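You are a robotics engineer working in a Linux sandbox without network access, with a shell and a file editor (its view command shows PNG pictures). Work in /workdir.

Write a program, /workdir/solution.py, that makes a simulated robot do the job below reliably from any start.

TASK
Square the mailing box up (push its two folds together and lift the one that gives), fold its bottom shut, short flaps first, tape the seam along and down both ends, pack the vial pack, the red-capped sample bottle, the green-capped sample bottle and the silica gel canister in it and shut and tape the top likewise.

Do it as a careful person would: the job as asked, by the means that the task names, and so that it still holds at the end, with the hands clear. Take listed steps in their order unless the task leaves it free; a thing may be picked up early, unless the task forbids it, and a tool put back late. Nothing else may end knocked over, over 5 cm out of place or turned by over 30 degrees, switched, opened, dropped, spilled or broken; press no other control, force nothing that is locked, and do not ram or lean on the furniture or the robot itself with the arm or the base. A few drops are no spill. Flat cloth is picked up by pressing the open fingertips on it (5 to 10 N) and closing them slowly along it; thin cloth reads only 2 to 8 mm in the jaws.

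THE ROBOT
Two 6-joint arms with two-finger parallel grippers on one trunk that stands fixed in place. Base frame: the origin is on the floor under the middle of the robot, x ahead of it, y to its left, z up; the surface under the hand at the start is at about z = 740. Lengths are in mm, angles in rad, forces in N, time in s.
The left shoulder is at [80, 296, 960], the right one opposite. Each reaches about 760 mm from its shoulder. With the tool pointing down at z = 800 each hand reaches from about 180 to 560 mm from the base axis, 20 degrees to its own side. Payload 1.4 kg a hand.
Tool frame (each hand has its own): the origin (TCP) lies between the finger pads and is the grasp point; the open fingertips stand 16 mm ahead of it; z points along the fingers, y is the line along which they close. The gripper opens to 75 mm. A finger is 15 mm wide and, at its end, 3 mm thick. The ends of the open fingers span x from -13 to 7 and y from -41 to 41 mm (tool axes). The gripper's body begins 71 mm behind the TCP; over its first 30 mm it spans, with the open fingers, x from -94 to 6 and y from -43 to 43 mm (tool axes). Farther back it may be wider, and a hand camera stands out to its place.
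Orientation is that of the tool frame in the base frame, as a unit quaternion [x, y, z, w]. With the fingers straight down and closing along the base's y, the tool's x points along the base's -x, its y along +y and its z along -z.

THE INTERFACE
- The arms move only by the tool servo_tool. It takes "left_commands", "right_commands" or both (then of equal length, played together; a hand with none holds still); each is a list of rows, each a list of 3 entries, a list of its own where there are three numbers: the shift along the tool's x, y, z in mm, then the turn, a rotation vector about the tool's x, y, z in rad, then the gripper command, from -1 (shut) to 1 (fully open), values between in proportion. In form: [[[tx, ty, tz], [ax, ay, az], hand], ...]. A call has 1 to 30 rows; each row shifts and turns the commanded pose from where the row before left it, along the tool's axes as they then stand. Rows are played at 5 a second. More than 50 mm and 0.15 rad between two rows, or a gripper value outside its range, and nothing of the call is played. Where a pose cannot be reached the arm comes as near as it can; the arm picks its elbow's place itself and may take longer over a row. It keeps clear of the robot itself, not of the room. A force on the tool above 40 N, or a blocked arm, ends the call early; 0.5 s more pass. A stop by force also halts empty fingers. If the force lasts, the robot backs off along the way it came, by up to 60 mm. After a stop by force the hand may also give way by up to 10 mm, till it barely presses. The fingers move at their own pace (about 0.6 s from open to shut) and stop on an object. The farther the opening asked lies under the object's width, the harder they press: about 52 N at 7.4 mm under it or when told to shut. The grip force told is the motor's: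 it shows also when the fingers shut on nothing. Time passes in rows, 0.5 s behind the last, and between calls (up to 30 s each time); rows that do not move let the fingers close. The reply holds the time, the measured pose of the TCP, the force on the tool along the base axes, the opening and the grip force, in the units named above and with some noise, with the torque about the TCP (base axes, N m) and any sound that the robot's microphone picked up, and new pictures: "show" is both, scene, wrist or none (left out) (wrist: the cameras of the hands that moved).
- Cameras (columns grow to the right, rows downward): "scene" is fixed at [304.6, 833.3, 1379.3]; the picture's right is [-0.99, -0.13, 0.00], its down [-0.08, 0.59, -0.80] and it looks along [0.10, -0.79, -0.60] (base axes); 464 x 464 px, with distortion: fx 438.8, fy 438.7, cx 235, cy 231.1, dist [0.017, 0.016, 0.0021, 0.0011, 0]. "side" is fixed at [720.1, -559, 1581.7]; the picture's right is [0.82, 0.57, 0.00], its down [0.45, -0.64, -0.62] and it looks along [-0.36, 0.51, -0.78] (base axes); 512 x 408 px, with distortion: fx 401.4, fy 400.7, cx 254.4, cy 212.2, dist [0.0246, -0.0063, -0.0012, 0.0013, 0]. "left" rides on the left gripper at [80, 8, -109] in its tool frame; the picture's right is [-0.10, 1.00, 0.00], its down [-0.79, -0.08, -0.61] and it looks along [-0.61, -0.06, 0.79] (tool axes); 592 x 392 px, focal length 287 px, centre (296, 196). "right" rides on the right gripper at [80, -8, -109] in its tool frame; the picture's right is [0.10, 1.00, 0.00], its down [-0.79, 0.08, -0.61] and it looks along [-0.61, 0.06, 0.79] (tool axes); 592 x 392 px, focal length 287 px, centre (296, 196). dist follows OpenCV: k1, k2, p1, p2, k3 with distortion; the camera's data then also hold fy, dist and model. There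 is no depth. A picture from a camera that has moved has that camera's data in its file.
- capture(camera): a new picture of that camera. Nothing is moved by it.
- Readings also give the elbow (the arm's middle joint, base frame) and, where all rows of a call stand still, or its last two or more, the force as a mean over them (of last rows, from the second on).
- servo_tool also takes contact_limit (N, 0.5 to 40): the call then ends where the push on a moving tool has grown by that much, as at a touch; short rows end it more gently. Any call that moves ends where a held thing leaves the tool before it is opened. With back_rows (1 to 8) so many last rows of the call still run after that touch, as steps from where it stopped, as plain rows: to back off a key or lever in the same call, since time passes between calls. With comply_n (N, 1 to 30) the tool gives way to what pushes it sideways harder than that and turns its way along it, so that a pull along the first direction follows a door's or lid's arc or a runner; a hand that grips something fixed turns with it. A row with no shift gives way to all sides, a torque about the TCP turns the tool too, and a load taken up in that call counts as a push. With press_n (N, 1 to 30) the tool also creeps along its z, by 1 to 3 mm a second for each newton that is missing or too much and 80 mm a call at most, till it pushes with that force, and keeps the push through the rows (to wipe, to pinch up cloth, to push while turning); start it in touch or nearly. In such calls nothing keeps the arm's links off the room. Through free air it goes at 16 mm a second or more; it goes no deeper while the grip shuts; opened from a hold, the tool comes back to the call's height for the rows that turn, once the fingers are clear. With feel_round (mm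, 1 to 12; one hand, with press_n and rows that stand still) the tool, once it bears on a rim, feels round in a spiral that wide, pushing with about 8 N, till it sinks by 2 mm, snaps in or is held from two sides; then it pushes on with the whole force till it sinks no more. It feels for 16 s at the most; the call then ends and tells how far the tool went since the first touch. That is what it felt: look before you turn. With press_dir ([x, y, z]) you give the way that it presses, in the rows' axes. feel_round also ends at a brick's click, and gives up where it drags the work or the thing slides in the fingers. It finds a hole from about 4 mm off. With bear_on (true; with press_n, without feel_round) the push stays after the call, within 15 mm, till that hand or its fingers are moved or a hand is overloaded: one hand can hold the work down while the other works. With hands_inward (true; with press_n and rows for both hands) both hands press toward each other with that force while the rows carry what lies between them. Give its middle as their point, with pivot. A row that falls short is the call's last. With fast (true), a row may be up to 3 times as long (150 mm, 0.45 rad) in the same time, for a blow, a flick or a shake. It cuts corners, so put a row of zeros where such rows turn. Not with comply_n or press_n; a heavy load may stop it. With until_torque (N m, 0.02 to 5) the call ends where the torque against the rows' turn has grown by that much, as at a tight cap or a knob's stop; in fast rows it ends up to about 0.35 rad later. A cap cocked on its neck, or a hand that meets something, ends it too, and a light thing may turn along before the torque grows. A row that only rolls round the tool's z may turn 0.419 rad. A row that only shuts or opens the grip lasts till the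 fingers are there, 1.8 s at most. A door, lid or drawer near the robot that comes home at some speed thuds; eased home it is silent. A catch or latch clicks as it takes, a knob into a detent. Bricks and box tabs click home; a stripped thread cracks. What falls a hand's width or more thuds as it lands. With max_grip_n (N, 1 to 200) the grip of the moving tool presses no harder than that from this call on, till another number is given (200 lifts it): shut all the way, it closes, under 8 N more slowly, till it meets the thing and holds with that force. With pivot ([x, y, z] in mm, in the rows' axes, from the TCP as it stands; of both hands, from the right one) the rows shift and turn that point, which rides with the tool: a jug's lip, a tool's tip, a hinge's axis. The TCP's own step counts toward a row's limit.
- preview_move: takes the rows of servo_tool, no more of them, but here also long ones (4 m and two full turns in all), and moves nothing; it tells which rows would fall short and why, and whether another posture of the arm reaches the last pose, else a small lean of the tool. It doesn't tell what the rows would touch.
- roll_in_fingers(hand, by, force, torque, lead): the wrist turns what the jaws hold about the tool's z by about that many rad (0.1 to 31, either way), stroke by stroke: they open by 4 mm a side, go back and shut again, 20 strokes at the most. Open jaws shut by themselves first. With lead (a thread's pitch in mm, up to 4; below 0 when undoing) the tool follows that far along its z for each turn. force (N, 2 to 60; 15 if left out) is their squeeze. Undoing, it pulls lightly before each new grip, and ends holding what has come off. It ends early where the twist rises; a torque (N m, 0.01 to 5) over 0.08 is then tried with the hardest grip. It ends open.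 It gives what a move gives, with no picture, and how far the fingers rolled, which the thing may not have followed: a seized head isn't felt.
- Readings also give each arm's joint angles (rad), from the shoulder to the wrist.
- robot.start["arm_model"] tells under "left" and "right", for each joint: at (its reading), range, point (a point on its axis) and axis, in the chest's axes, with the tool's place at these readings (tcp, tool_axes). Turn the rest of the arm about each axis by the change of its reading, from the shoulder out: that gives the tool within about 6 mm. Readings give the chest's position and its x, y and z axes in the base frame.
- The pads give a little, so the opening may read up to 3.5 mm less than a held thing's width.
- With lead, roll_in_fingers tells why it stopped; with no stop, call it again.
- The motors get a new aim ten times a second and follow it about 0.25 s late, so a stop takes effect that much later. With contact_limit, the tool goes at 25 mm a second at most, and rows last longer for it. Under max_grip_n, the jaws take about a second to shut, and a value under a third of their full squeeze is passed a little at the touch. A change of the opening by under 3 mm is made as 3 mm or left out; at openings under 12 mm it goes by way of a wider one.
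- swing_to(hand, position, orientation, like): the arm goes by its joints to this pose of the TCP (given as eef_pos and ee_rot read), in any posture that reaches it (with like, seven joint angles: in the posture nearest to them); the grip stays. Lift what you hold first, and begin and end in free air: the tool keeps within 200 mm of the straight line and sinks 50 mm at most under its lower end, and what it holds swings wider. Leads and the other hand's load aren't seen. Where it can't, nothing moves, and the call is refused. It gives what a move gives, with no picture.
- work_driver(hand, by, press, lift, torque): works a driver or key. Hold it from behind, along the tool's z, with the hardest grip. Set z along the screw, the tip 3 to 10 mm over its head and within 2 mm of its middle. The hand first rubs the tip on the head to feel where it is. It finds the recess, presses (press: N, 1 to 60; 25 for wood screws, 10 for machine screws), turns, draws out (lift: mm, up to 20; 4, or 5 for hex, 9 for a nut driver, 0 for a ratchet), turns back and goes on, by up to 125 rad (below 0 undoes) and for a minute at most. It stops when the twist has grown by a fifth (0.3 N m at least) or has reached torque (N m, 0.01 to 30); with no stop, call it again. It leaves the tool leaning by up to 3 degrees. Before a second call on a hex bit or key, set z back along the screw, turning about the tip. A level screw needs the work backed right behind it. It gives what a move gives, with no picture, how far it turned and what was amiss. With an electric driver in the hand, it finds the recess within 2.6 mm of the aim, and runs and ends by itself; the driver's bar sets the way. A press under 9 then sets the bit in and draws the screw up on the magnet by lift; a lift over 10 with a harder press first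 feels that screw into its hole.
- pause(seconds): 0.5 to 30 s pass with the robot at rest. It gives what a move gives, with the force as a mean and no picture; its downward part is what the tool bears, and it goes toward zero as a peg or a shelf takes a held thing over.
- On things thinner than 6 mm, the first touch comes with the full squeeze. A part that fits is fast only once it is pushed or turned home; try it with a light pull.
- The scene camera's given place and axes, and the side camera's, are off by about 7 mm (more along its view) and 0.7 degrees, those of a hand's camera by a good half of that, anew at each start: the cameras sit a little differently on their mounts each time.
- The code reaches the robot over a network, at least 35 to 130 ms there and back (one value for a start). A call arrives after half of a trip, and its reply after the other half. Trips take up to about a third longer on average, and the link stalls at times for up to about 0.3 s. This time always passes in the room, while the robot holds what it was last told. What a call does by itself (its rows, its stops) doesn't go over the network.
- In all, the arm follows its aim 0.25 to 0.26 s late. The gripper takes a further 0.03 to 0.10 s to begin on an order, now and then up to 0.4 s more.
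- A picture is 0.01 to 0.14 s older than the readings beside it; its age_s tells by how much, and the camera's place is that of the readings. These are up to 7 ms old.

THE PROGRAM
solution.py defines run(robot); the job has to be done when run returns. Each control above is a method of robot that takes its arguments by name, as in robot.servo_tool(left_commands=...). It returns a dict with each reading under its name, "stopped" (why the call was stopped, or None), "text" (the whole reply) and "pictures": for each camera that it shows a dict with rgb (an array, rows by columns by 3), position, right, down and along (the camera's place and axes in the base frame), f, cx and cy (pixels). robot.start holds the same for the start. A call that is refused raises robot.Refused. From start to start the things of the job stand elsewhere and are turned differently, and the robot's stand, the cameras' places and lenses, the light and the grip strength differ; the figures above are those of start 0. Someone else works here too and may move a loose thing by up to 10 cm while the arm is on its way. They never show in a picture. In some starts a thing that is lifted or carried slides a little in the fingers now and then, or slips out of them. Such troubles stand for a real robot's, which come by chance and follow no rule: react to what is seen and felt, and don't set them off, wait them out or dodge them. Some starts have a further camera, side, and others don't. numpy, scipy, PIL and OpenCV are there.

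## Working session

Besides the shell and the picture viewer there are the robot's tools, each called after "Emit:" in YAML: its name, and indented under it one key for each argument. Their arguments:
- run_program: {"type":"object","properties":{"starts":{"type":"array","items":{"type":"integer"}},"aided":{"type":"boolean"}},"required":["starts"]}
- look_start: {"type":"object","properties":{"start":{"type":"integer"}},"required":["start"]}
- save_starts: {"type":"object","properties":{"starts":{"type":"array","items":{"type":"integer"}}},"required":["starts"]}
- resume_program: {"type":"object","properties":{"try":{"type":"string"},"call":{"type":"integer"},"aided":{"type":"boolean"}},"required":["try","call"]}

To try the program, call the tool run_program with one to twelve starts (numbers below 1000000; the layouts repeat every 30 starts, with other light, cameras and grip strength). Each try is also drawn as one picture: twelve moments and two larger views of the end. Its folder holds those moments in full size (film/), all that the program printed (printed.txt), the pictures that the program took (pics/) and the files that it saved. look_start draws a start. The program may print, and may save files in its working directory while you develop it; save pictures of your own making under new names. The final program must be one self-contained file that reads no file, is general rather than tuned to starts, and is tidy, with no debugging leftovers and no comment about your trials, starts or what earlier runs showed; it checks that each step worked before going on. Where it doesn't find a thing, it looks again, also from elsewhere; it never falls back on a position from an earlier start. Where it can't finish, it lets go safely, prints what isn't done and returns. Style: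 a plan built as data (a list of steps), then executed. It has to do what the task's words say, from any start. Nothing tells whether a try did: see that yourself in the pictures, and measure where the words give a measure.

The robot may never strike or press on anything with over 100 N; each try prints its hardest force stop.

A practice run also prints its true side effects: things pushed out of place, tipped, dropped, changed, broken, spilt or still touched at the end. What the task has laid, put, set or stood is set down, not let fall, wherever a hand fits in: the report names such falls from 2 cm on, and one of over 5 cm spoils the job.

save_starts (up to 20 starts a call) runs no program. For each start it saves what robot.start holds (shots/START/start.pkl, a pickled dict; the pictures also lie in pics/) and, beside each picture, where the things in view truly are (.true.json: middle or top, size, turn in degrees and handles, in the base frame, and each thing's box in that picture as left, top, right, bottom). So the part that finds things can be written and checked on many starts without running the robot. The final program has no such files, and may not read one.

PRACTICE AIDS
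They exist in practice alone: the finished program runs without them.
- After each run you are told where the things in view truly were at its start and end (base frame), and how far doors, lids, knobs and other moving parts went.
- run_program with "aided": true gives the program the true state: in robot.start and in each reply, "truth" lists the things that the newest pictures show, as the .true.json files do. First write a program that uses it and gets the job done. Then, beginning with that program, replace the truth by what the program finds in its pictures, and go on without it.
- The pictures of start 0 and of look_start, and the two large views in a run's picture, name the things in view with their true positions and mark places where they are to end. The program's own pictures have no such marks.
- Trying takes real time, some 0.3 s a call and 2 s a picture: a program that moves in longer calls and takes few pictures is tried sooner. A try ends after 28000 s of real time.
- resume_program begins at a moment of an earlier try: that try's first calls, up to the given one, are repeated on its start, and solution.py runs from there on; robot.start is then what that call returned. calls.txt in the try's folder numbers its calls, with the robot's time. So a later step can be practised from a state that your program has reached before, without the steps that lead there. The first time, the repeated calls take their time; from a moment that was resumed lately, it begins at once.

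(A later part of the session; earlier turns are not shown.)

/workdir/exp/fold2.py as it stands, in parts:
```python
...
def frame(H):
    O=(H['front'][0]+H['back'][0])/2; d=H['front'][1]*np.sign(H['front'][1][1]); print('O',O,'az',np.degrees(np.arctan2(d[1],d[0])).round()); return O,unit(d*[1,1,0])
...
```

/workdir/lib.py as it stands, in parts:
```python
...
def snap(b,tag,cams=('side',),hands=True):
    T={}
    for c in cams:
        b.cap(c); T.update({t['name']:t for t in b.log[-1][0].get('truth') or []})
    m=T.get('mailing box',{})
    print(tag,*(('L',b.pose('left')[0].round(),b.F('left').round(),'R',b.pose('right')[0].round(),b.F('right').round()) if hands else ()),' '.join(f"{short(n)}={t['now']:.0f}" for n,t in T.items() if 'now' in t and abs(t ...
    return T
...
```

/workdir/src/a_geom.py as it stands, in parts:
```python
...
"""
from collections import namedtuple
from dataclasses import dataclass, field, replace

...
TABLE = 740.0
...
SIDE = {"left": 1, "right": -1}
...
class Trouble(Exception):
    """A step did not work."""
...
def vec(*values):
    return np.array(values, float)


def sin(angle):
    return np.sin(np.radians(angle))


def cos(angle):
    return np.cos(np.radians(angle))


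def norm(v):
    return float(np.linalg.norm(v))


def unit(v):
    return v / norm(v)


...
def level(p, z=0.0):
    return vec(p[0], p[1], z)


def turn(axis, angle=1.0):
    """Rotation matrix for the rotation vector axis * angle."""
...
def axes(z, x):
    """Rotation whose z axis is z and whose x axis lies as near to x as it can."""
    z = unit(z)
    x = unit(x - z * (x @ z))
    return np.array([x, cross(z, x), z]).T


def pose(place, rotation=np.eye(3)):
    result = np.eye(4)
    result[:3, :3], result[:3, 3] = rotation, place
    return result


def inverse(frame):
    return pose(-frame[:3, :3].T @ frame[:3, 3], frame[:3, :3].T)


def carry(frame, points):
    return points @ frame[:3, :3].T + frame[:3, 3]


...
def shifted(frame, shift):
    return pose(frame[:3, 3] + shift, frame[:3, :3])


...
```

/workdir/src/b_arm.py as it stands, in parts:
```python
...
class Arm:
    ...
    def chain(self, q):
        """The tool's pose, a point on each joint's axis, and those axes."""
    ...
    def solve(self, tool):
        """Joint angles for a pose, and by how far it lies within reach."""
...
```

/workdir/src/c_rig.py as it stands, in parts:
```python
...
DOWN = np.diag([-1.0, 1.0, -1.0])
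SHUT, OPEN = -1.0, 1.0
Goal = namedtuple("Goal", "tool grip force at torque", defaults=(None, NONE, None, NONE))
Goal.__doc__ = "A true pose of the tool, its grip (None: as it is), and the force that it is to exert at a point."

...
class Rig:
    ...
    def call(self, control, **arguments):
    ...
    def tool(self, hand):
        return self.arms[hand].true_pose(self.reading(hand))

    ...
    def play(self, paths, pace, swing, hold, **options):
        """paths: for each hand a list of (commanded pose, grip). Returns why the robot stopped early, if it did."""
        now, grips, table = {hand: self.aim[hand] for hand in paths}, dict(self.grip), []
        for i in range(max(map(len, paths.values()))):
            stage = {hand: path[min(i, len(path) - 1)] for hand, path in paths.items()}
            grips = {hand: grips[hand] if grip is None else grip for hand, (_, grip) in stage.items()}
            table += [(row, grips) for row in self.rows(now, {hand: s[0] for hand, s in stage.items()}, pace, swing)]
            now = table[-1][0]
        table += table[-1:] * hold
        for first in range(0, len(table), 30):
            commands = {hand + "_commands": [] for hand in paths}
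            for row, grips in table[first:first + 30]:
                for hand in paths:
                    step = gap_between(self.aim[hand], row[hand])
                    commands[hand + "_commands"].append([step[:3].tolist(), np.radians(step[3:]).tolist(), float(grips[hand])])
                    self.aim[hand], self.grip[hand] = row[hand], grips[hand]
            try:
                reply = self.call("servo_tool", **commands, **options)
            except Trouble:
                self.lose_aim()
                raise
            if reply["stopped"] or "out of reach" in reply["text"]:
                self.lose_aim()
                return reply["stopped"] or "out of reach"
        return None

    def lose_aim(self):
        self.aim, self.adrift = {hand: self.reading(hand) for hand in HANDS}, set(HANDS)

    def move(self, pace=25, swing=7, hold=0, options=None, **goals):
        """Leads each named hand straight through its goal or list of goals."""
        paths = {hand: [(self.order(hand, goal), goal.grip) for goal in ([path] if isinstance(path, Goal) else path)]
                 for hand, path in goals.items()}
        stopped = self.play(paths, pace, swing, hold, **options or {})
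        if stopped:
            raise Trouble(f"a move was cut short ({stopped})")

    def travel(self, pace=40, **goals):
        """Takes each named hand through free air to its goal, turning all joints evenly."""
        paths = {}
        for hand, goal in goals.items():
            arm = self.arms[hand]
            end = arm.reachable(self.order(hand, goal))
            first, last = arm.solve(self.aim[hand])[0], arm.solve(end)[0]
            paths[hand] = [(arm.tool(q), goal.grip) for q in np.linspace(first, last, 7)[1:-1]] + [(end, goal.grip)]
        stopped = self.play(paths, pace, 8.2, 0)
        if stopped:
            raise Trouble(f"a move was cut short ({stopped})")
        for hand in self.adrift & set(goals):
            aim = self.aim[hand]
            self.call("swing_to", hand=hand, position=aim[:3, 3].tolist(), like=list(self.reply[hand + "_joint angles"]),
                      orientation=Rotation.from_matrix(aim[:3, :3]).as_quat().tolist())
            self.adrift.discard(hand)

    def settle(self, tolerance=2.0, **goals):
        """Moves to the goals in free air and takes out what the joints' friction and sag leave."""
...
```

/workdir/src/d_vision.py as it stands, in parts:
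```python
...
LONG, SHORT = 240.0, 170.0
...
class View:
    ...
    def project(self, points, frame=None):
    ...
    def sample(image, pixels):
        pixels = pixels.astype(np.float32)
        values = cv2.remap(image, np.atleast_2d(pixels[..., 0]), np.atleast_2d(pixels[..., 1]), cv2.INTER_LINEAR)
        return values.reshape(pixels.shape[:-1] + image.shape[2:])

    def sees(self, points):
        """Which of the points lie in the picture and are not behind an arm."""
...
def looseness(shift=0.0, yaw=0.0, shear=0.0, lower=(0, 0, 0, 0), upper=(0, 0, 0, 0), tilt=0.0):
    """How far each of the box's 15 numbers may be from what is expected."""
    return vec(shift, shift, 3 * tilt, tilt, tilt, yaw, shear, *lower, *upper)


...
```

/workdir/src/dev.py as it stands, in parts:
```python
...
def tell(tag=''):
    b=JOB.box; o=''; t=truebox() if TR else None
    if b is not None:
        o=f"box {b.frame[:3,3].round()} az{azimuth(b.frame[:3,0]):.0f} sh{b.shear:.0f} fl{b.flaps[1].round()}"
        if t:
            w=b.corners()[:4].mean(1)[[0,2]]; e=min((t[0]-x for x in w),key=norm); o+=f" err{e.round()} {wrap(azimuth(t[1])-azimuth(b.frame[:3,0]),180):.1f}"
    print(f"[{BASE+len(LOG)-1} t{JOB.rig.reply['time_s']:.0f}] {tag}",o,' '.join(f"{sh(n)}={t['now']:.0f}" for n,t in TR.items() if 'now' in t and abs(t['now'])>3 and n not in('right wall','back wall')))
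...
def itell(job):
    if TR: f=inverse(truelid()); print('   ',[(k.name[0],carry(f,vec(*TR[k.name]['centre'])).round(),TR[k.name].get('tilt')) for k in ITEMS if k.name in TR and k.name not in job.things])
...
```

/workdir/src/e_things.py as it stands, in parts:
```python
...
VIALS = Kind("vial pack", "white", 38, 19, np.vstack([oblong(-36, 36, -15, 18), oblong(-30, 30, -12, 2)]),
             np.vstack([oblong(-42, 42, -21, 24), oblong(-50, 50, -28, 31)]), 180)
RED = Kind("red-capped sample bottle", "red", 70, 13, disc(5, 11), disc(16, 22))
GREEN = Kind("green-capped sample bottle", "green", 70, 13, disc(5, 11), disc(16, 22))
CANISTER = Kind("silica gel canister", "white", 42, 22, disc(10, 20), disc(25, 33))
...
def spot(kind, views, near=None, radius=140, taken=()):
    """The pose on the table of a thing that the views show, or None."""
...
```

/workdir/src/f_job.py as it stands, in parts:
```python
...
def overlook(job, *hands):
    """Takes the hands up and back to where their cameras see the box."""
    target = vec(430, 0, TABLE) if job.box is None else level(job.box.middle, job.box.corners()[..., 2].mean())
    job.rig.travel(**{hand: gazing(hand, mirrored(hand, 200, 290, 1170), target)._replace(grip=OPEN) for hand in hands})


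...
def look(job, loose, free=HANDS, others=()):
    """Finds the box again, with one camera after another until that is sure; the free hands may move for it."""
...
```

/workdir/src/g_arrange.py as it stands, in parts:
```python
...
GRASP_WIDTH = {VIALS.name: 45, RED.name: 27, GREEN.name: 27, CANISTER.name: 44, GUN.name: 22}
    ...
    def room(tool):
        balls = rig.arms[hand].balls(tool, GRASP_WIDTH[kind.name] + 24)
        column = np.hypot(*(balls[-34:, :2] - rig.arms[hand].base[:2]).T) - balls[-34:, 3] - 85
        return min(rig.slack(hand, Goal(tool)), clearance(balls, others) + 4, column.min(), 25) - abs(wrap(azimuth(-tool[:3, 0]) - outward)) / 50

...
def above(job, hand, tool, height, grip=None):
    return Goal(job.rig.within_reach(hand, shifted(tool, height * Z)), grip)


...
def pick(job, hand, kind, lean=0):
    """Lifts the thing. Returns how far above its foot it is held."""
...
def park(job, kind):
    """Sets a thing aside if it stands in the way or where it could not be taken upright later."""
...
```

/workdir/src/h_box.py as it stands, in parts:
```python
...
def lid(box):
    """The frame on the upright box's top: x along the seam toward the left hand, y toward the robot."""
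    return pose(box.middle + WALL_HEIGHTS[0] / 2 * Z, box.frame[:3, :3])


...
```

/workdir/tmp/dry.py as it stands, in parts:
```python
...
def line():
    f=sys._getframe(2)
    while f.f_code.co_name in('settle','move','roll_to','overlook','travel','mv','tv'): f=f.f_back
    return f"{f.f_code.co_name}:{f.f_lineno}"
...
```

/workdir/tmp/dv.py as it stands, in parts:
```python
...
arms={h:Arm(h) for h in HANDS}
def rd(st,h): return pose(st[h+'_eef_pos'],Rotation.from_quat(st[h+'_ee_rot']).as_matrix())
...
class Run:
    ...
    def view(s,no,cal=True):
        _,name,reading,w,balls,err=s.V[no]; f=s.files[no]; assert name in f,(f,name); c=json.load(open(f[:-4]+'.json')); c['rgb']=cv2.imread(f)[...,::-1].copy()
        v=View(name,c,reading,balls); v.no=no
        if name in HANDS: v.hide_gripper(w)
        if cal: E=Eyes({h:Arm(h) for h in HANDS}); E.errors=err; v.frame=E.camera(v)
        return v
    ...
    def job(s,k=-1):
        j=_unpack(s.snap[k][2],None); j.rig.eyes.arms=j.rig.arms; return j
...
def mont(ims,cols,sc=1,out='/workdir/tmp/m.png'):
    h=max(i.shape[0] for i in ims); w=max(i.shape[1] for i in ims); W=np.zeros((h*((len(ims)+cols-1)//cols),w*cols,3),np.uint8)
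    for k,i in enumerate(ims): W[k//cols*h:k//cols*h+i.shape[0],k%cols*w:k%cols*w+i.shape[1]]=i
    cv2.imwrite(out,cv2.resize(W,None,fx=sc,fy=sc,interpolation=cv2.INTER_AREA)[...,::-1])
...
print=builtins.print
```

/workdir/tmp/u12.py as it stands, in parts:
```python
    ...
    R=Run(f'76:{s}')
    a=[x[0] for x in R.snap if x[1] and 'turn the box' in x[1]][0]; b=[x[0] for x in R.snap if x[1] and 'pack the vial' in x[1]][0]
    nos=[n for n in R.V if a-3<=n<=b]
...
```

View /workdir/tmp/m.png

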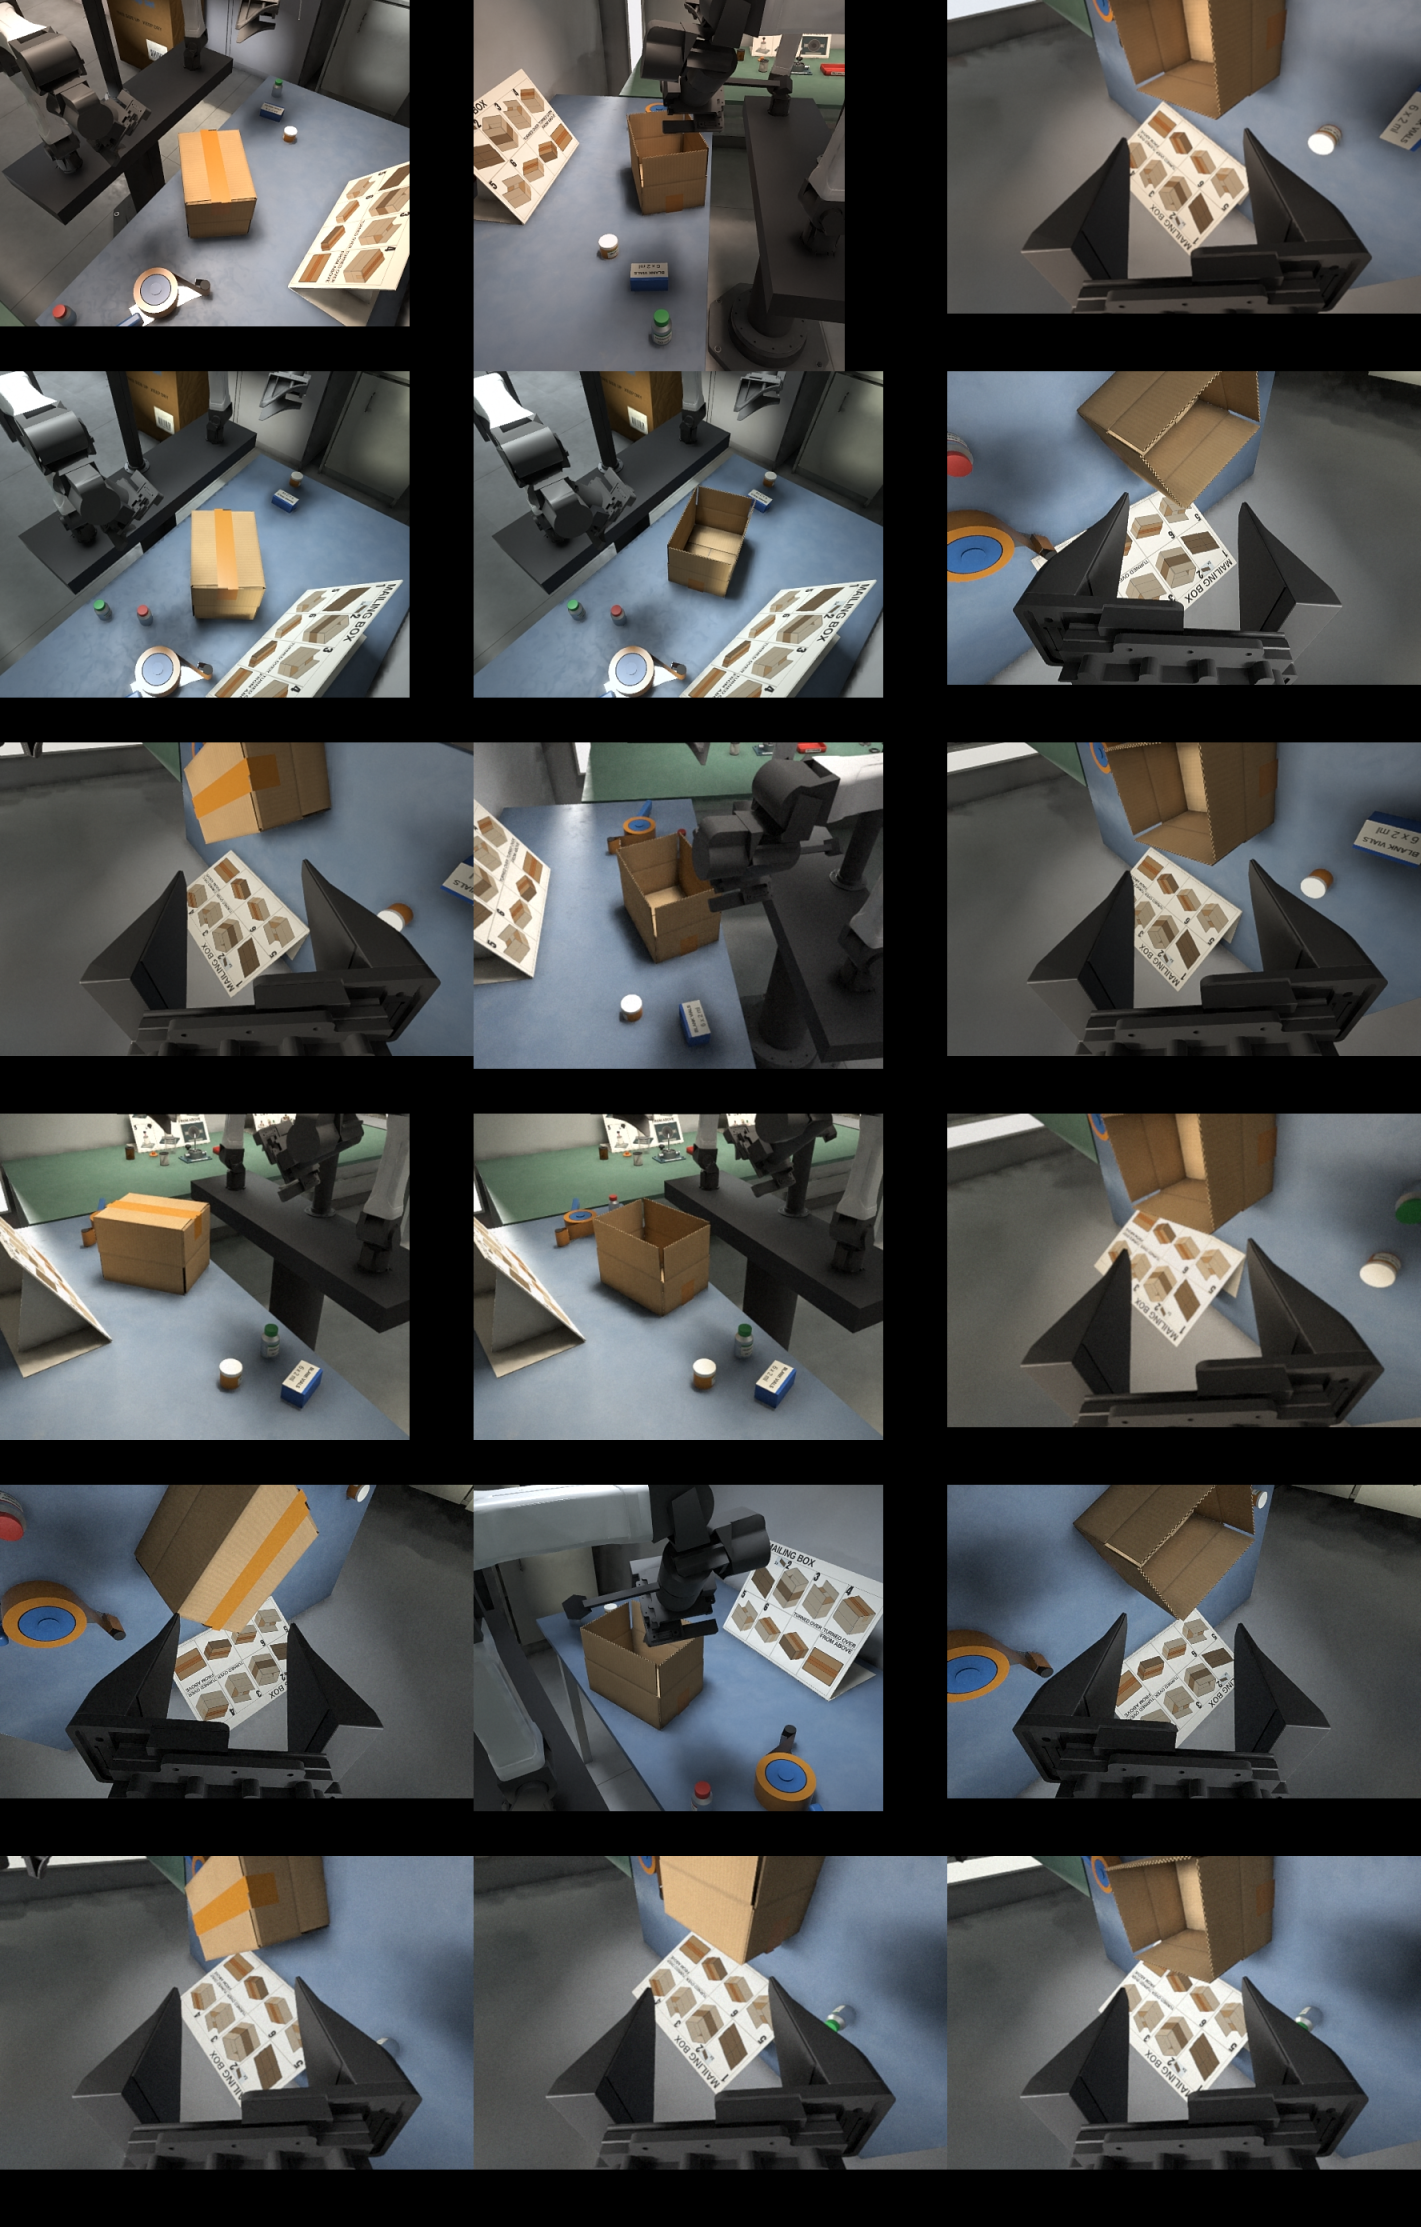

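```bash
cd /workdir && python3 - <<'E'
import pickle,glob,re
seen=set()
for f in sorted(glob.glob('runs/*/printed.txt')):
    for l in open(f,errors='ignore'):
        if 'out of reach' in l and 'approached' in l:
            k=re.sub(r'[\d.]+','#',l)[:200]
            if k not in seen: seen.add(k); print(f[5:8],l.strip()[:330])
E
grep -n "preview" -r exp/*.py | head -5; sed -n 1,30p tmp/t7.py
```

```text
013 TXT left hand out of reach, approached as far as the arm can: row 16 (row 16: joint 4 at its end (1 is at the shoulder); short by 18.0 mm and 0.07 rad)
015 TXT right hand out of reach, approached as far as the arm can: row 12 (row 12: joint 4 at its end (1 is at the shoulder); short by 8.0 mm and 0.052 rad)
038 TXT right hand out of reach, approached as far as the arm can: row 1 (row 1: the arm would meet the other arm; short by 5.0 mm and 0.017 rad)
exec(open('/workdir/tmp/dv.py').read())
LAY=pickle.load(open('tmp/lay.pkl','rb'))
class Rb: pass
def fake(s):
    st,T,V=shot(s); r=Rb(); r.start=st; j=Job(r); j.table,P,b=LAY[s]; j.box=_unpack(b,None); j.things=dict(P)
    for k in ITEMS:
        if k.name in T: j.things[k.name]=pose(level(T[k.name]['centre'],740),turn(Z,T[k.name]['yaw']))
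    return j
if __name__=='__main__':
  for s in range(30):
    j=fake(s); o=''
    for k in ITEMS:
        place=j.things.get(k.name)
        if place is None: o+=' ??'; continue
        hands = sorted(HANDS, key=lambda hand: -place[1, 3] * SIDE[hand])
        if not work_area(j)[Chart.distance(place[:3, 3]) < (30 if k.period else 5)].any() and reaches(j, hands[0], k, place) == 0: o+=' -'; continue
        for h in hands:
            lean=reaches(j,h,k,place); t=None if lean is None else parking_place(j,h,k,lean)
            if t is not None: break
        o+=f" {k.name[0]}{h[0]}{lean}>"+('NONE' if t is None else f"{t[0,3]:.0f},{t[1,3]:.0f}")
        if t is not None: j.things[k.name]=t
    print(s,o)
```

```bash
cd /workdir && cat > tmp/u13.py <<'E'
exec(open('tmp/dv.py').read())
R=Run('76:3'); R2=Run('76:22'); R3=Run('76:0')
ims=[]
for r,n in ((R,316),(R2,284),(R3,306),(R3,305)):
    v=r.view(n); im=cv2.resize(v.rgb,None,fx=1.6,fy=1.6)
    for z,col in ((880,(0,255,0)),(840,(255,255,0))):
      for x in (100,150):
        for y in range(-400,401,100):
            p=v.project(vec(x,y,z))*1.6; cv2.circle(im,tuple(p.astype(int)),2 if x==100 else 3,col,-1)
    ims.append(im)
mont(ims,2,1)
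j=R.job(1)
for i in range(250,276):
    e=R.log[i]
    if e[2] and 'right_eef_pos' in e[1]:
        T=rd(e[1],'right'); q=arms['right'].solve(T)[0]; P=arms['right'].chain(q)[1]; print(i,T[:3,3].round(),P[3].round(),P[4].round(),np.degrees(q).round())
E
python3 tmp/u13.py
```

```text
250 [ 504. -184. 1131.] [ 309. -296. 1188.] [ 383. -295. 1183.] [  1.  -5. 116. -18.  40.   4.]
251 [ 504. -184. 1131.] [ 309. -296. 1188.] [ 383. -295. 1183.] [  1.  -5. 116. -18.  40.   4.]
252 [ 473. -148. 1136.] [ 276. -266. 1193.] [ 349. -255. 1188.] [  9. -11. 121. -16.  32.  -1.]
253 [ 442. -110. 1138.] [ 244. -237. 1193.] [ 314. -213. 1190.] [ 19. -17. 125. -15.  21.  -6.]
254 [ 412.  -73. 1139.] [ 218. -209. 1195.] [ 282. -172. 1191.] [ 30. -20. 127. -14.  10. -10.]
255 [ 394.  -51. 1140.] [ 203. -194. 1194.] [ 263. -150. 1191.] [ 36. -21. 127. -14.   3. -10.]
256 [ 366.  -20. 1140.] [ 182. -170. 1193.] [ 232. -116. 1189.] [ 47. -21. 128. -14.  -7. -14.]
257 [ 311.   48. 1123.] [ 139. -105. 1167.] [ 167.  -37. 1165.] [ 68. -12. 128. -23. -29. -33.]
258 [ 271.  100. 1083.] [ 106.  -48. 1114.] [ 119.   25. 1112.] [ 80.   2. 128. -38. -41. -54.]
259 [ 248.  126. 1045.] [  87.  -21. 1067.] [  94.   53. 1064.] [ 85.  13. 128. -49. -46. -67.]
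260 [ 231.  144. 1023.] [  72.   -0. 1050.] [  75.   74. 1046.] [ 88.  19. 124. -50. -49. -66.]
261 [231. 149. 989.] [  67.   19. 1009.] [  69.   93. 1004.] [ 89.  28. 122. -57. -55. -75.]
262 [232. 144. 992.] [  71.    5. 1010.] [  74.   79. 1006.] [ 88.  26. 126. -59. -51. -74.]
263 [234. 142. 990.] [  74.   -0. 1005.] [  77.   74. 1004.] [ 87.  26. 127. -62. -50. -73.]
264 [235. 142. 980.] [ 74.  -1. 995.] [ 78.  73. 994.] [ 87.  28. 128. -65. -49. -73.]
265 [ 249.  127. 1000.] [  87.  -19. 1027.] [  94.   55. 1024.] [ 84.  19. 130. -57. -46. -62.]
266 [250. 124. 995.] [  88.  -22. 1022.] [  96.   51. 1019.] [ 84.  20. 132. -59. -46. -61.]
267 [ 271.  101. 1022.] [ 107.  -48. 1060.] [ 121.   24. 1057.] [ 79.   9. 134. -50. -41. -48.]
268 [ 288.   80. 1043.] [ 122.  -74. 1087.] [ 142.   -3. 1083.] [ 75.   1. 136. -44. -35. -38.]
269 [ 295.   70. 1066.] [ 132.  -91. 1116.] [ 157.  -21. 1113.] [ 71.  -6. 135. -36. -31. -23.]
270 [ 313.   46. 1184.] [ 147. -117. 1236.] [ 179.  -50. 1232.] [ 65. -15. 114.  -7. -25. -13.]
271 [ 456. -132. 1217.] [ 259. -253. 1275.] [ 331. -236. 1271.] [ 13. -13. 104.   3.  27.  -2.]
272 [ 456. -132. 1218.] [ 259. -253. 1275.] [ 331. -236. 1271.] [ 13. -13. 104.   3.  27.  -2.]
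273 [ 447. -448. 1078.] [ 292. -461. 1254.] [ 334. -491. 1201.] [-35.   3.  94.  39.  45. -36.]
274 [ 447. -448. 1079.] [ 292. -461. 1254.] [ 334. -491. 1201.] [-35.   3.  94.  39.  45. -36.]
```

View /workdir/tmp/m.png

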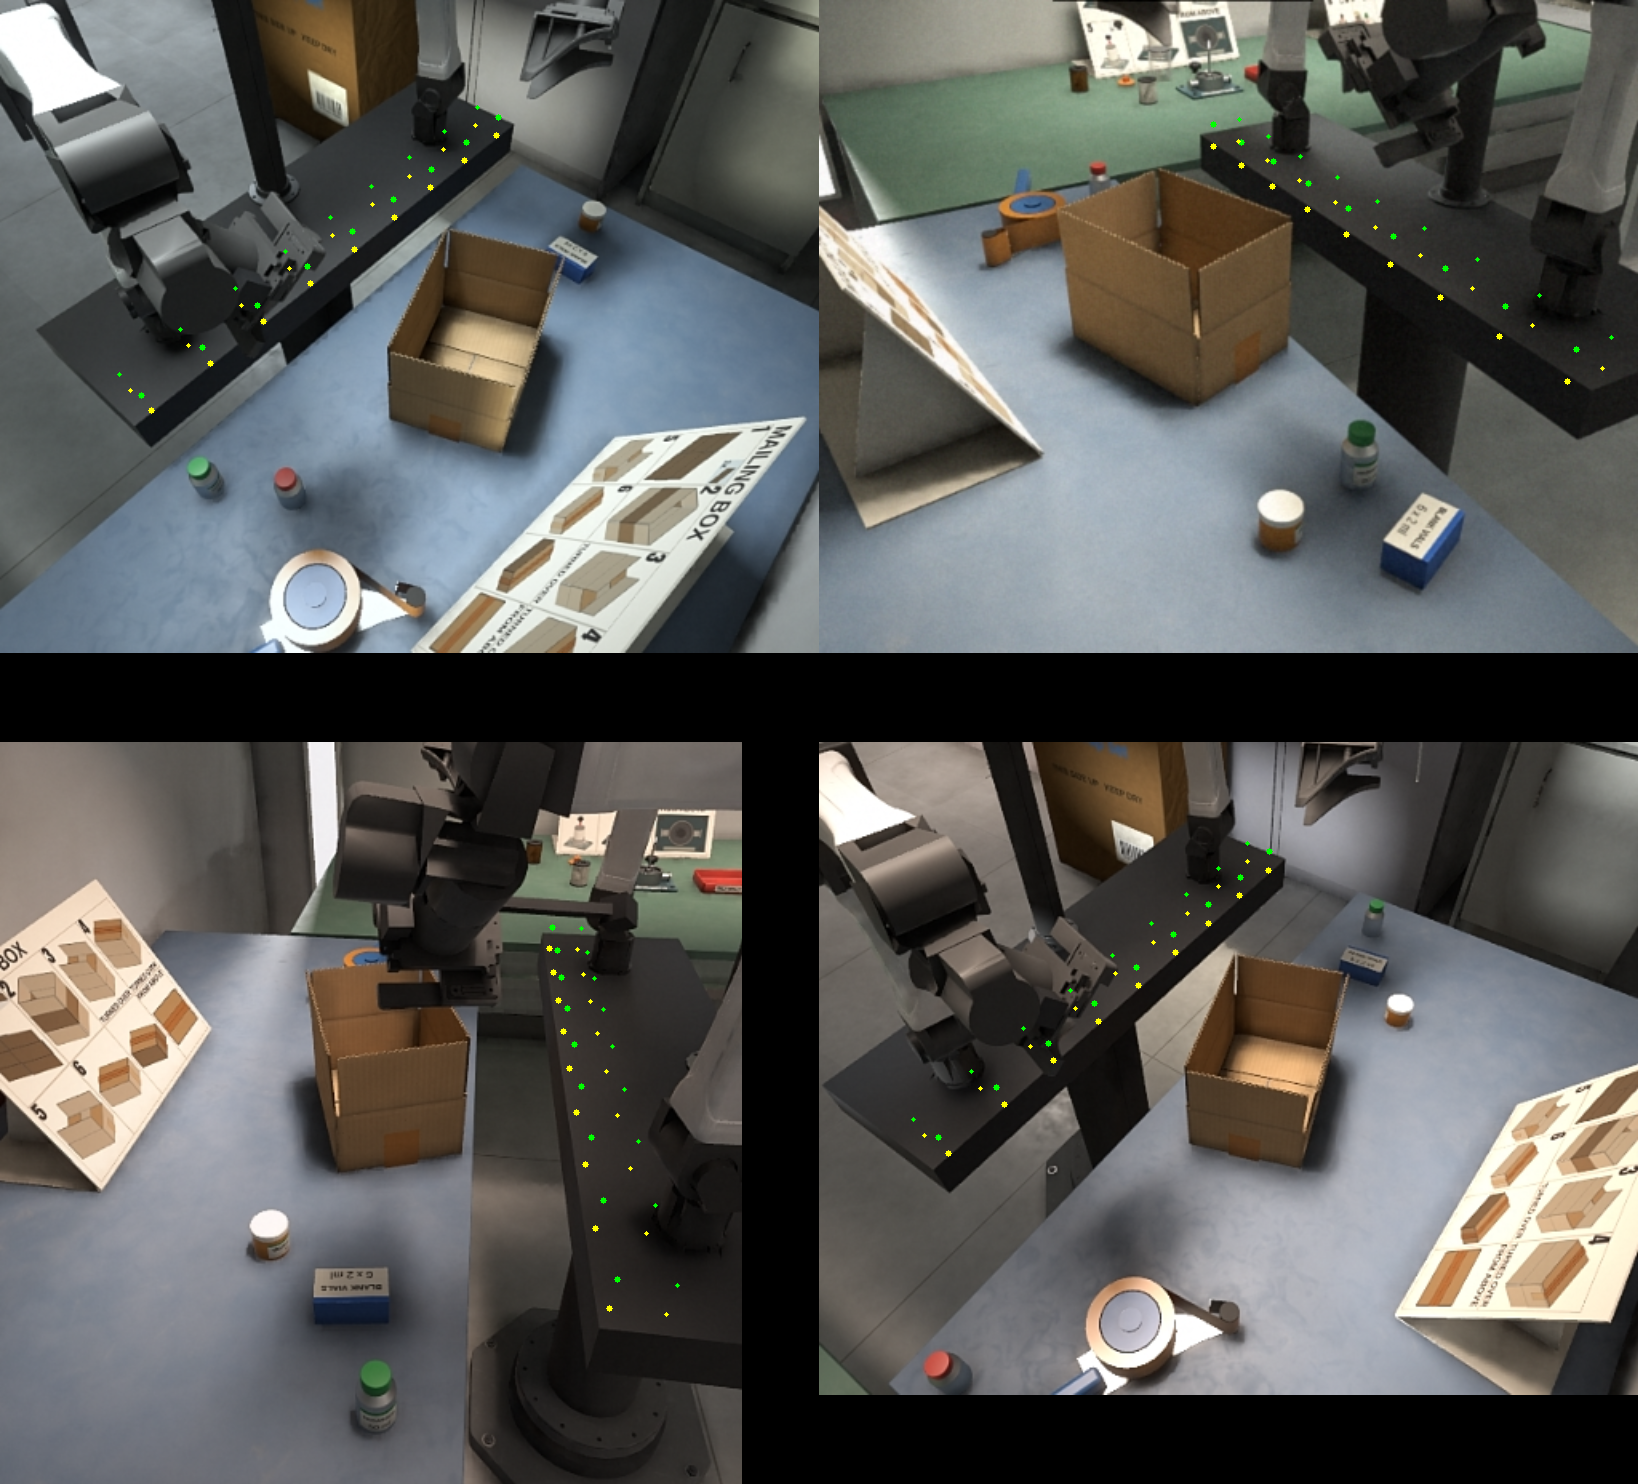

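```bash
cd /workdir && cat > tmp/u14.py <<'E'
exec(open('tmp/dv.py').read())
ims=[]
for s in (0,3,13,22,7,9):
    R=Run(f'76:{s}')
    k=[i for i,x in enumerate(R.snap) if x[1] and 'pack the vial' in x[1]][0]; j=R.job(k); F=lid(j.box)
    a=R.snap[k][0]; nos=[n for n in R.V if a-3<=n<=a+120 and n in [x for f in R.fits for x in f[0]]]
    for end in (-1,1):
        best=None
        for n in nos:
            v=R.view(n); c=carry(F,vec(end*123.5,0,-70)); ray=v.frame[:3,3]-c; w=unit(ray)@(F[:3,0]*end)/norm(ray)*v.sees(c[None])[0]*(n<a+2)
            if best is None or w>best[0]: best=(w,v)
        v=best[1]; yy,zz=np.meshgrid(np.arange(-100,100,.5),np.arange(10,-115,-.5)); P=carry(F,np.stack([np.full_like(yy,end*123.5),yy,zz],-1))
        im=v.sample(v.rgb,v.project(P)).copy()*np.uint8(best[0]>0)
        for h in range(0,101,20): cv2.line(im,(0,int((10+103-h)*2)),(30,int((10+103-h)*2)),(0,255,0)); cv2.putText(im,str(h),(32,int((10+103-h)*2)+4),0,.4,(0,255,0))
        cv2.putText(im,f'{s} {end}',(300,20),0,.6,(255,255,255)); ims.append(im)
mont(ims,4,1)
E
python3 tmp/u14.py
```

```text
(no output)
```

View /workdir/tmp/m.png

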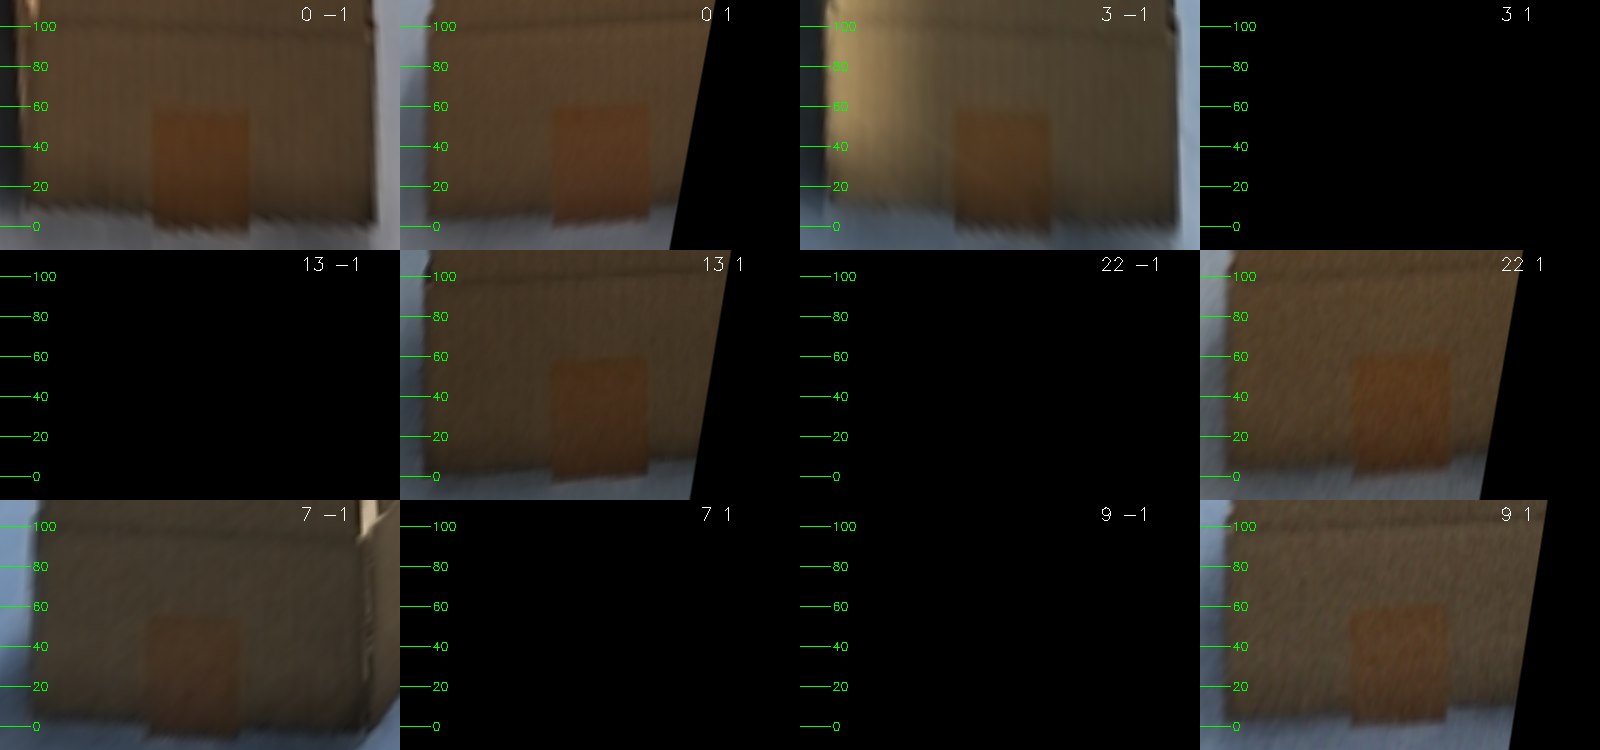

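```bash
cd /workdir && cp -r src tmp/src_076 && python3 - <<'E'
import re
def sub(f,a,b,n=1):
    s=open(f).read(); assert s.count(a)>=1,(f,a); open(f,'w').write(s.replace(a,b) if n==0 else s.replace(a,b,n))
f='src/a_geom.py'
sub(f,"from collections import namedtuple\n","import re\nfrom collections import namedtuple\nfrom contextlib import suppress\n")
f='src/c_rig.py'
sub(f,'''            if reply["stopped"] or "out of reach" in reply["text"]:
                self.lose_aim()
                return reply["stopped"] or "out of reach"
''','''            if reply["stopped"]:
                self.lose_aim()
                return reply["stopped"]
            misses = re.findall(r"short by ([\\d.]+) mm and ([\\d.]+) rad", reply["text"])
            if misses:
                self.adrift |= set(paths)
            if sum(float(shift) + 100 * float(swing) for shift, swing in misses) > 25:
                return FELL_SHORT
''')
sub(f,'SHUT, OPEN = -1.0, 1.0\n','SHUT, OPEN = -1.0, 1.0\nFELL_SHORT = "out of reach"\n')
sub(f,'''        stopped = self.play(paths, pace, 8.2, 0)
        if stopped:
            raise Trouble(f"a move was cut short ({stopped})")
        for hand in self.adrift & set(goals):
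            aim = self.aim[hand]
            self.call("swing_to", hand=hand, position=aim[:3, 3].tolist(), like=list(self.reply[hand + "_joint angles"]),
                      orientation=Rotation.from_matrix(aim[:3, :3]).as_quat().tolist())
            self.adrift.discard(hand)
''','''        stopped = self.play(paths, pace, 8.2, 0)
        if stopped not in (None, FELL_SHORT):
            raise Trouble(f"a move was cut short ({stopped})")
        for hand in sorted(self.adrift & set(goals)):
            self.aim[hand] = end = paths[hand][-1][0]
            self.call("swing_to", hand=hand, position=end[:3, 3].tolist(), like=list(self.reply[hand + "_joint angles"]),
                      orientation=Rotation.from_matrix(end[:3, :3]).as_quat().tolist())
            self.adrift.discard(hand)
''')
E
cat > src/k_pack.py <<'E'
# ---------------------------------------------------------------- packing

FLOOR = TABLE + 7
Berth = namedtuple("Berth", "along across roll pitch", defaults=(0, 0))
Berth.__doc__ = "A place of the tool in the box. Roll leans the fingers toward the far wall, pitch toward the other hand's end."
BERTHS = {VIALS.name: (Berth(0, -22, 14), Berth(0, -46, 14)),
          RED.name: (Berth(19, 18), Berth(20, -10)),
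          GREEN.name: (Berth(-12, 37), Berth(18, 35)),
          CANISTER.name: (Berth(-37, 16, 0, 15), Berth(-18, 13, 0, 8))}


def in_box(job, hand, berth, height):
    """The tool pointing down into the box and closing across it. The canister's berth lies where its hand has room."""
    frame, mirror = lid(job.box), np.sign(job.things[CANISTER.name][1, 3])
    rotation = frame[:3, :3] @ turn(X, -berth.roll) @ axes(-Z, SIDE[hand] * X) @ turn(Y, -berth.pitch)
    return pose(level(carry(frame, vec(mirror * berth.along, berth.across, 0)), FLOOR + height), rotation)


def lies_inside(job, hand, kind):
    """Looks into the box for the thing, from one place after another."""
    for across in (0, -30, 30):
        job.rig.travel(**{hand: above(job, hand, in_box(job, hand, Berth(0, across), 0), 215, OPEN)})
        place = spot(kind, [job.rig.view(hand)], job.box.middle, 130)
        if place is not None and (np.abs(carry(inverse(lid(job.box)), place[:3, 3])[:2]) < vec(LONG, SHORT) / 2).all():
            tell(f"inside {across} {carry(inverse(lid(job.box)), place[:3, 3])[:2]}")
            return True
    return False


def lower_in(job, hand, kind):
    """Brings the thing down where there is room, moves it over to its berth and stands it there."""
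    rig, height = job.rig, pick(job, hand, kind)
    entry, berth = (in_box(job, hand, b, height * cos(b.roll + b.pitch) + GRASP_WIDTH[kind.name] / 2 * sin(b.roll + b.pitch))
                    for b in BERTHS[kind.name])
    rig.move(**{hand: above(job, hand, rig.tool(hand), 110)})
    rig.travel(pace=30, **{hand: above(job, hand, entry, 215)})
    check_hold(job, hand, kind)
    rig.move(pace=15, **{hand: [above(job, hand, entry, up) for up in (170, 130, 95)]})
    rig.settle(**{hand: above(job, hand, entry, 75)})
    rig.move(pace=10, **{hand: [above(job, hand, entry, up) for up in (40, 12)]})
    rig.move(pace=6, **{hand: Goal(shifted(berth, 10 * Z))})
    rig.settle(**{hand: Goal(shifted(berth, 7 * Z))})
    rig.play({hand: [(shifted(rig.aim[hand], -9 * Z), None)]}, 5, 4, 1)
    release(job, hand, 14)
    rig.move(pace=12, **{hand: Goal(shifted(berth, (106 - height) * Z))})
    rig.move(pace=15, **{hand: [above(job, hand, in_box(job, hand, Berth(0, 0), 0), up) for up in (140, 180, 215)]})


def pack(job, kind):
    """Stands the thing near the middle of the box, where the short flaps will pass it."""
    hand = nearest_hands(job.things[kind.name])[0]
    if not (job.attempt and lies_inside(job, hand, kind)):
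        park(job, kind)
        hand = nearest_hands(job.things[kind.name])[0]
        lower_in(job, hand, kind)
        if not lies_inside(job, hand, kind):
            tell("NOT SEEN INSIDE")
    job.packed.add(kind.name)
    overlook(job, hand)
    look(job, looseness(15, 6, 3, upper=[5] * 4))
    itell(job)


E
cat tmp/dv.py | grep -n clearance
```

```text
49:def clearance(a,b): return (np.linalg.norm(a[:,None,:3]-b[None,:,:3],axis=2)-a[:,None,3]-b[None,:,3]).min()
```

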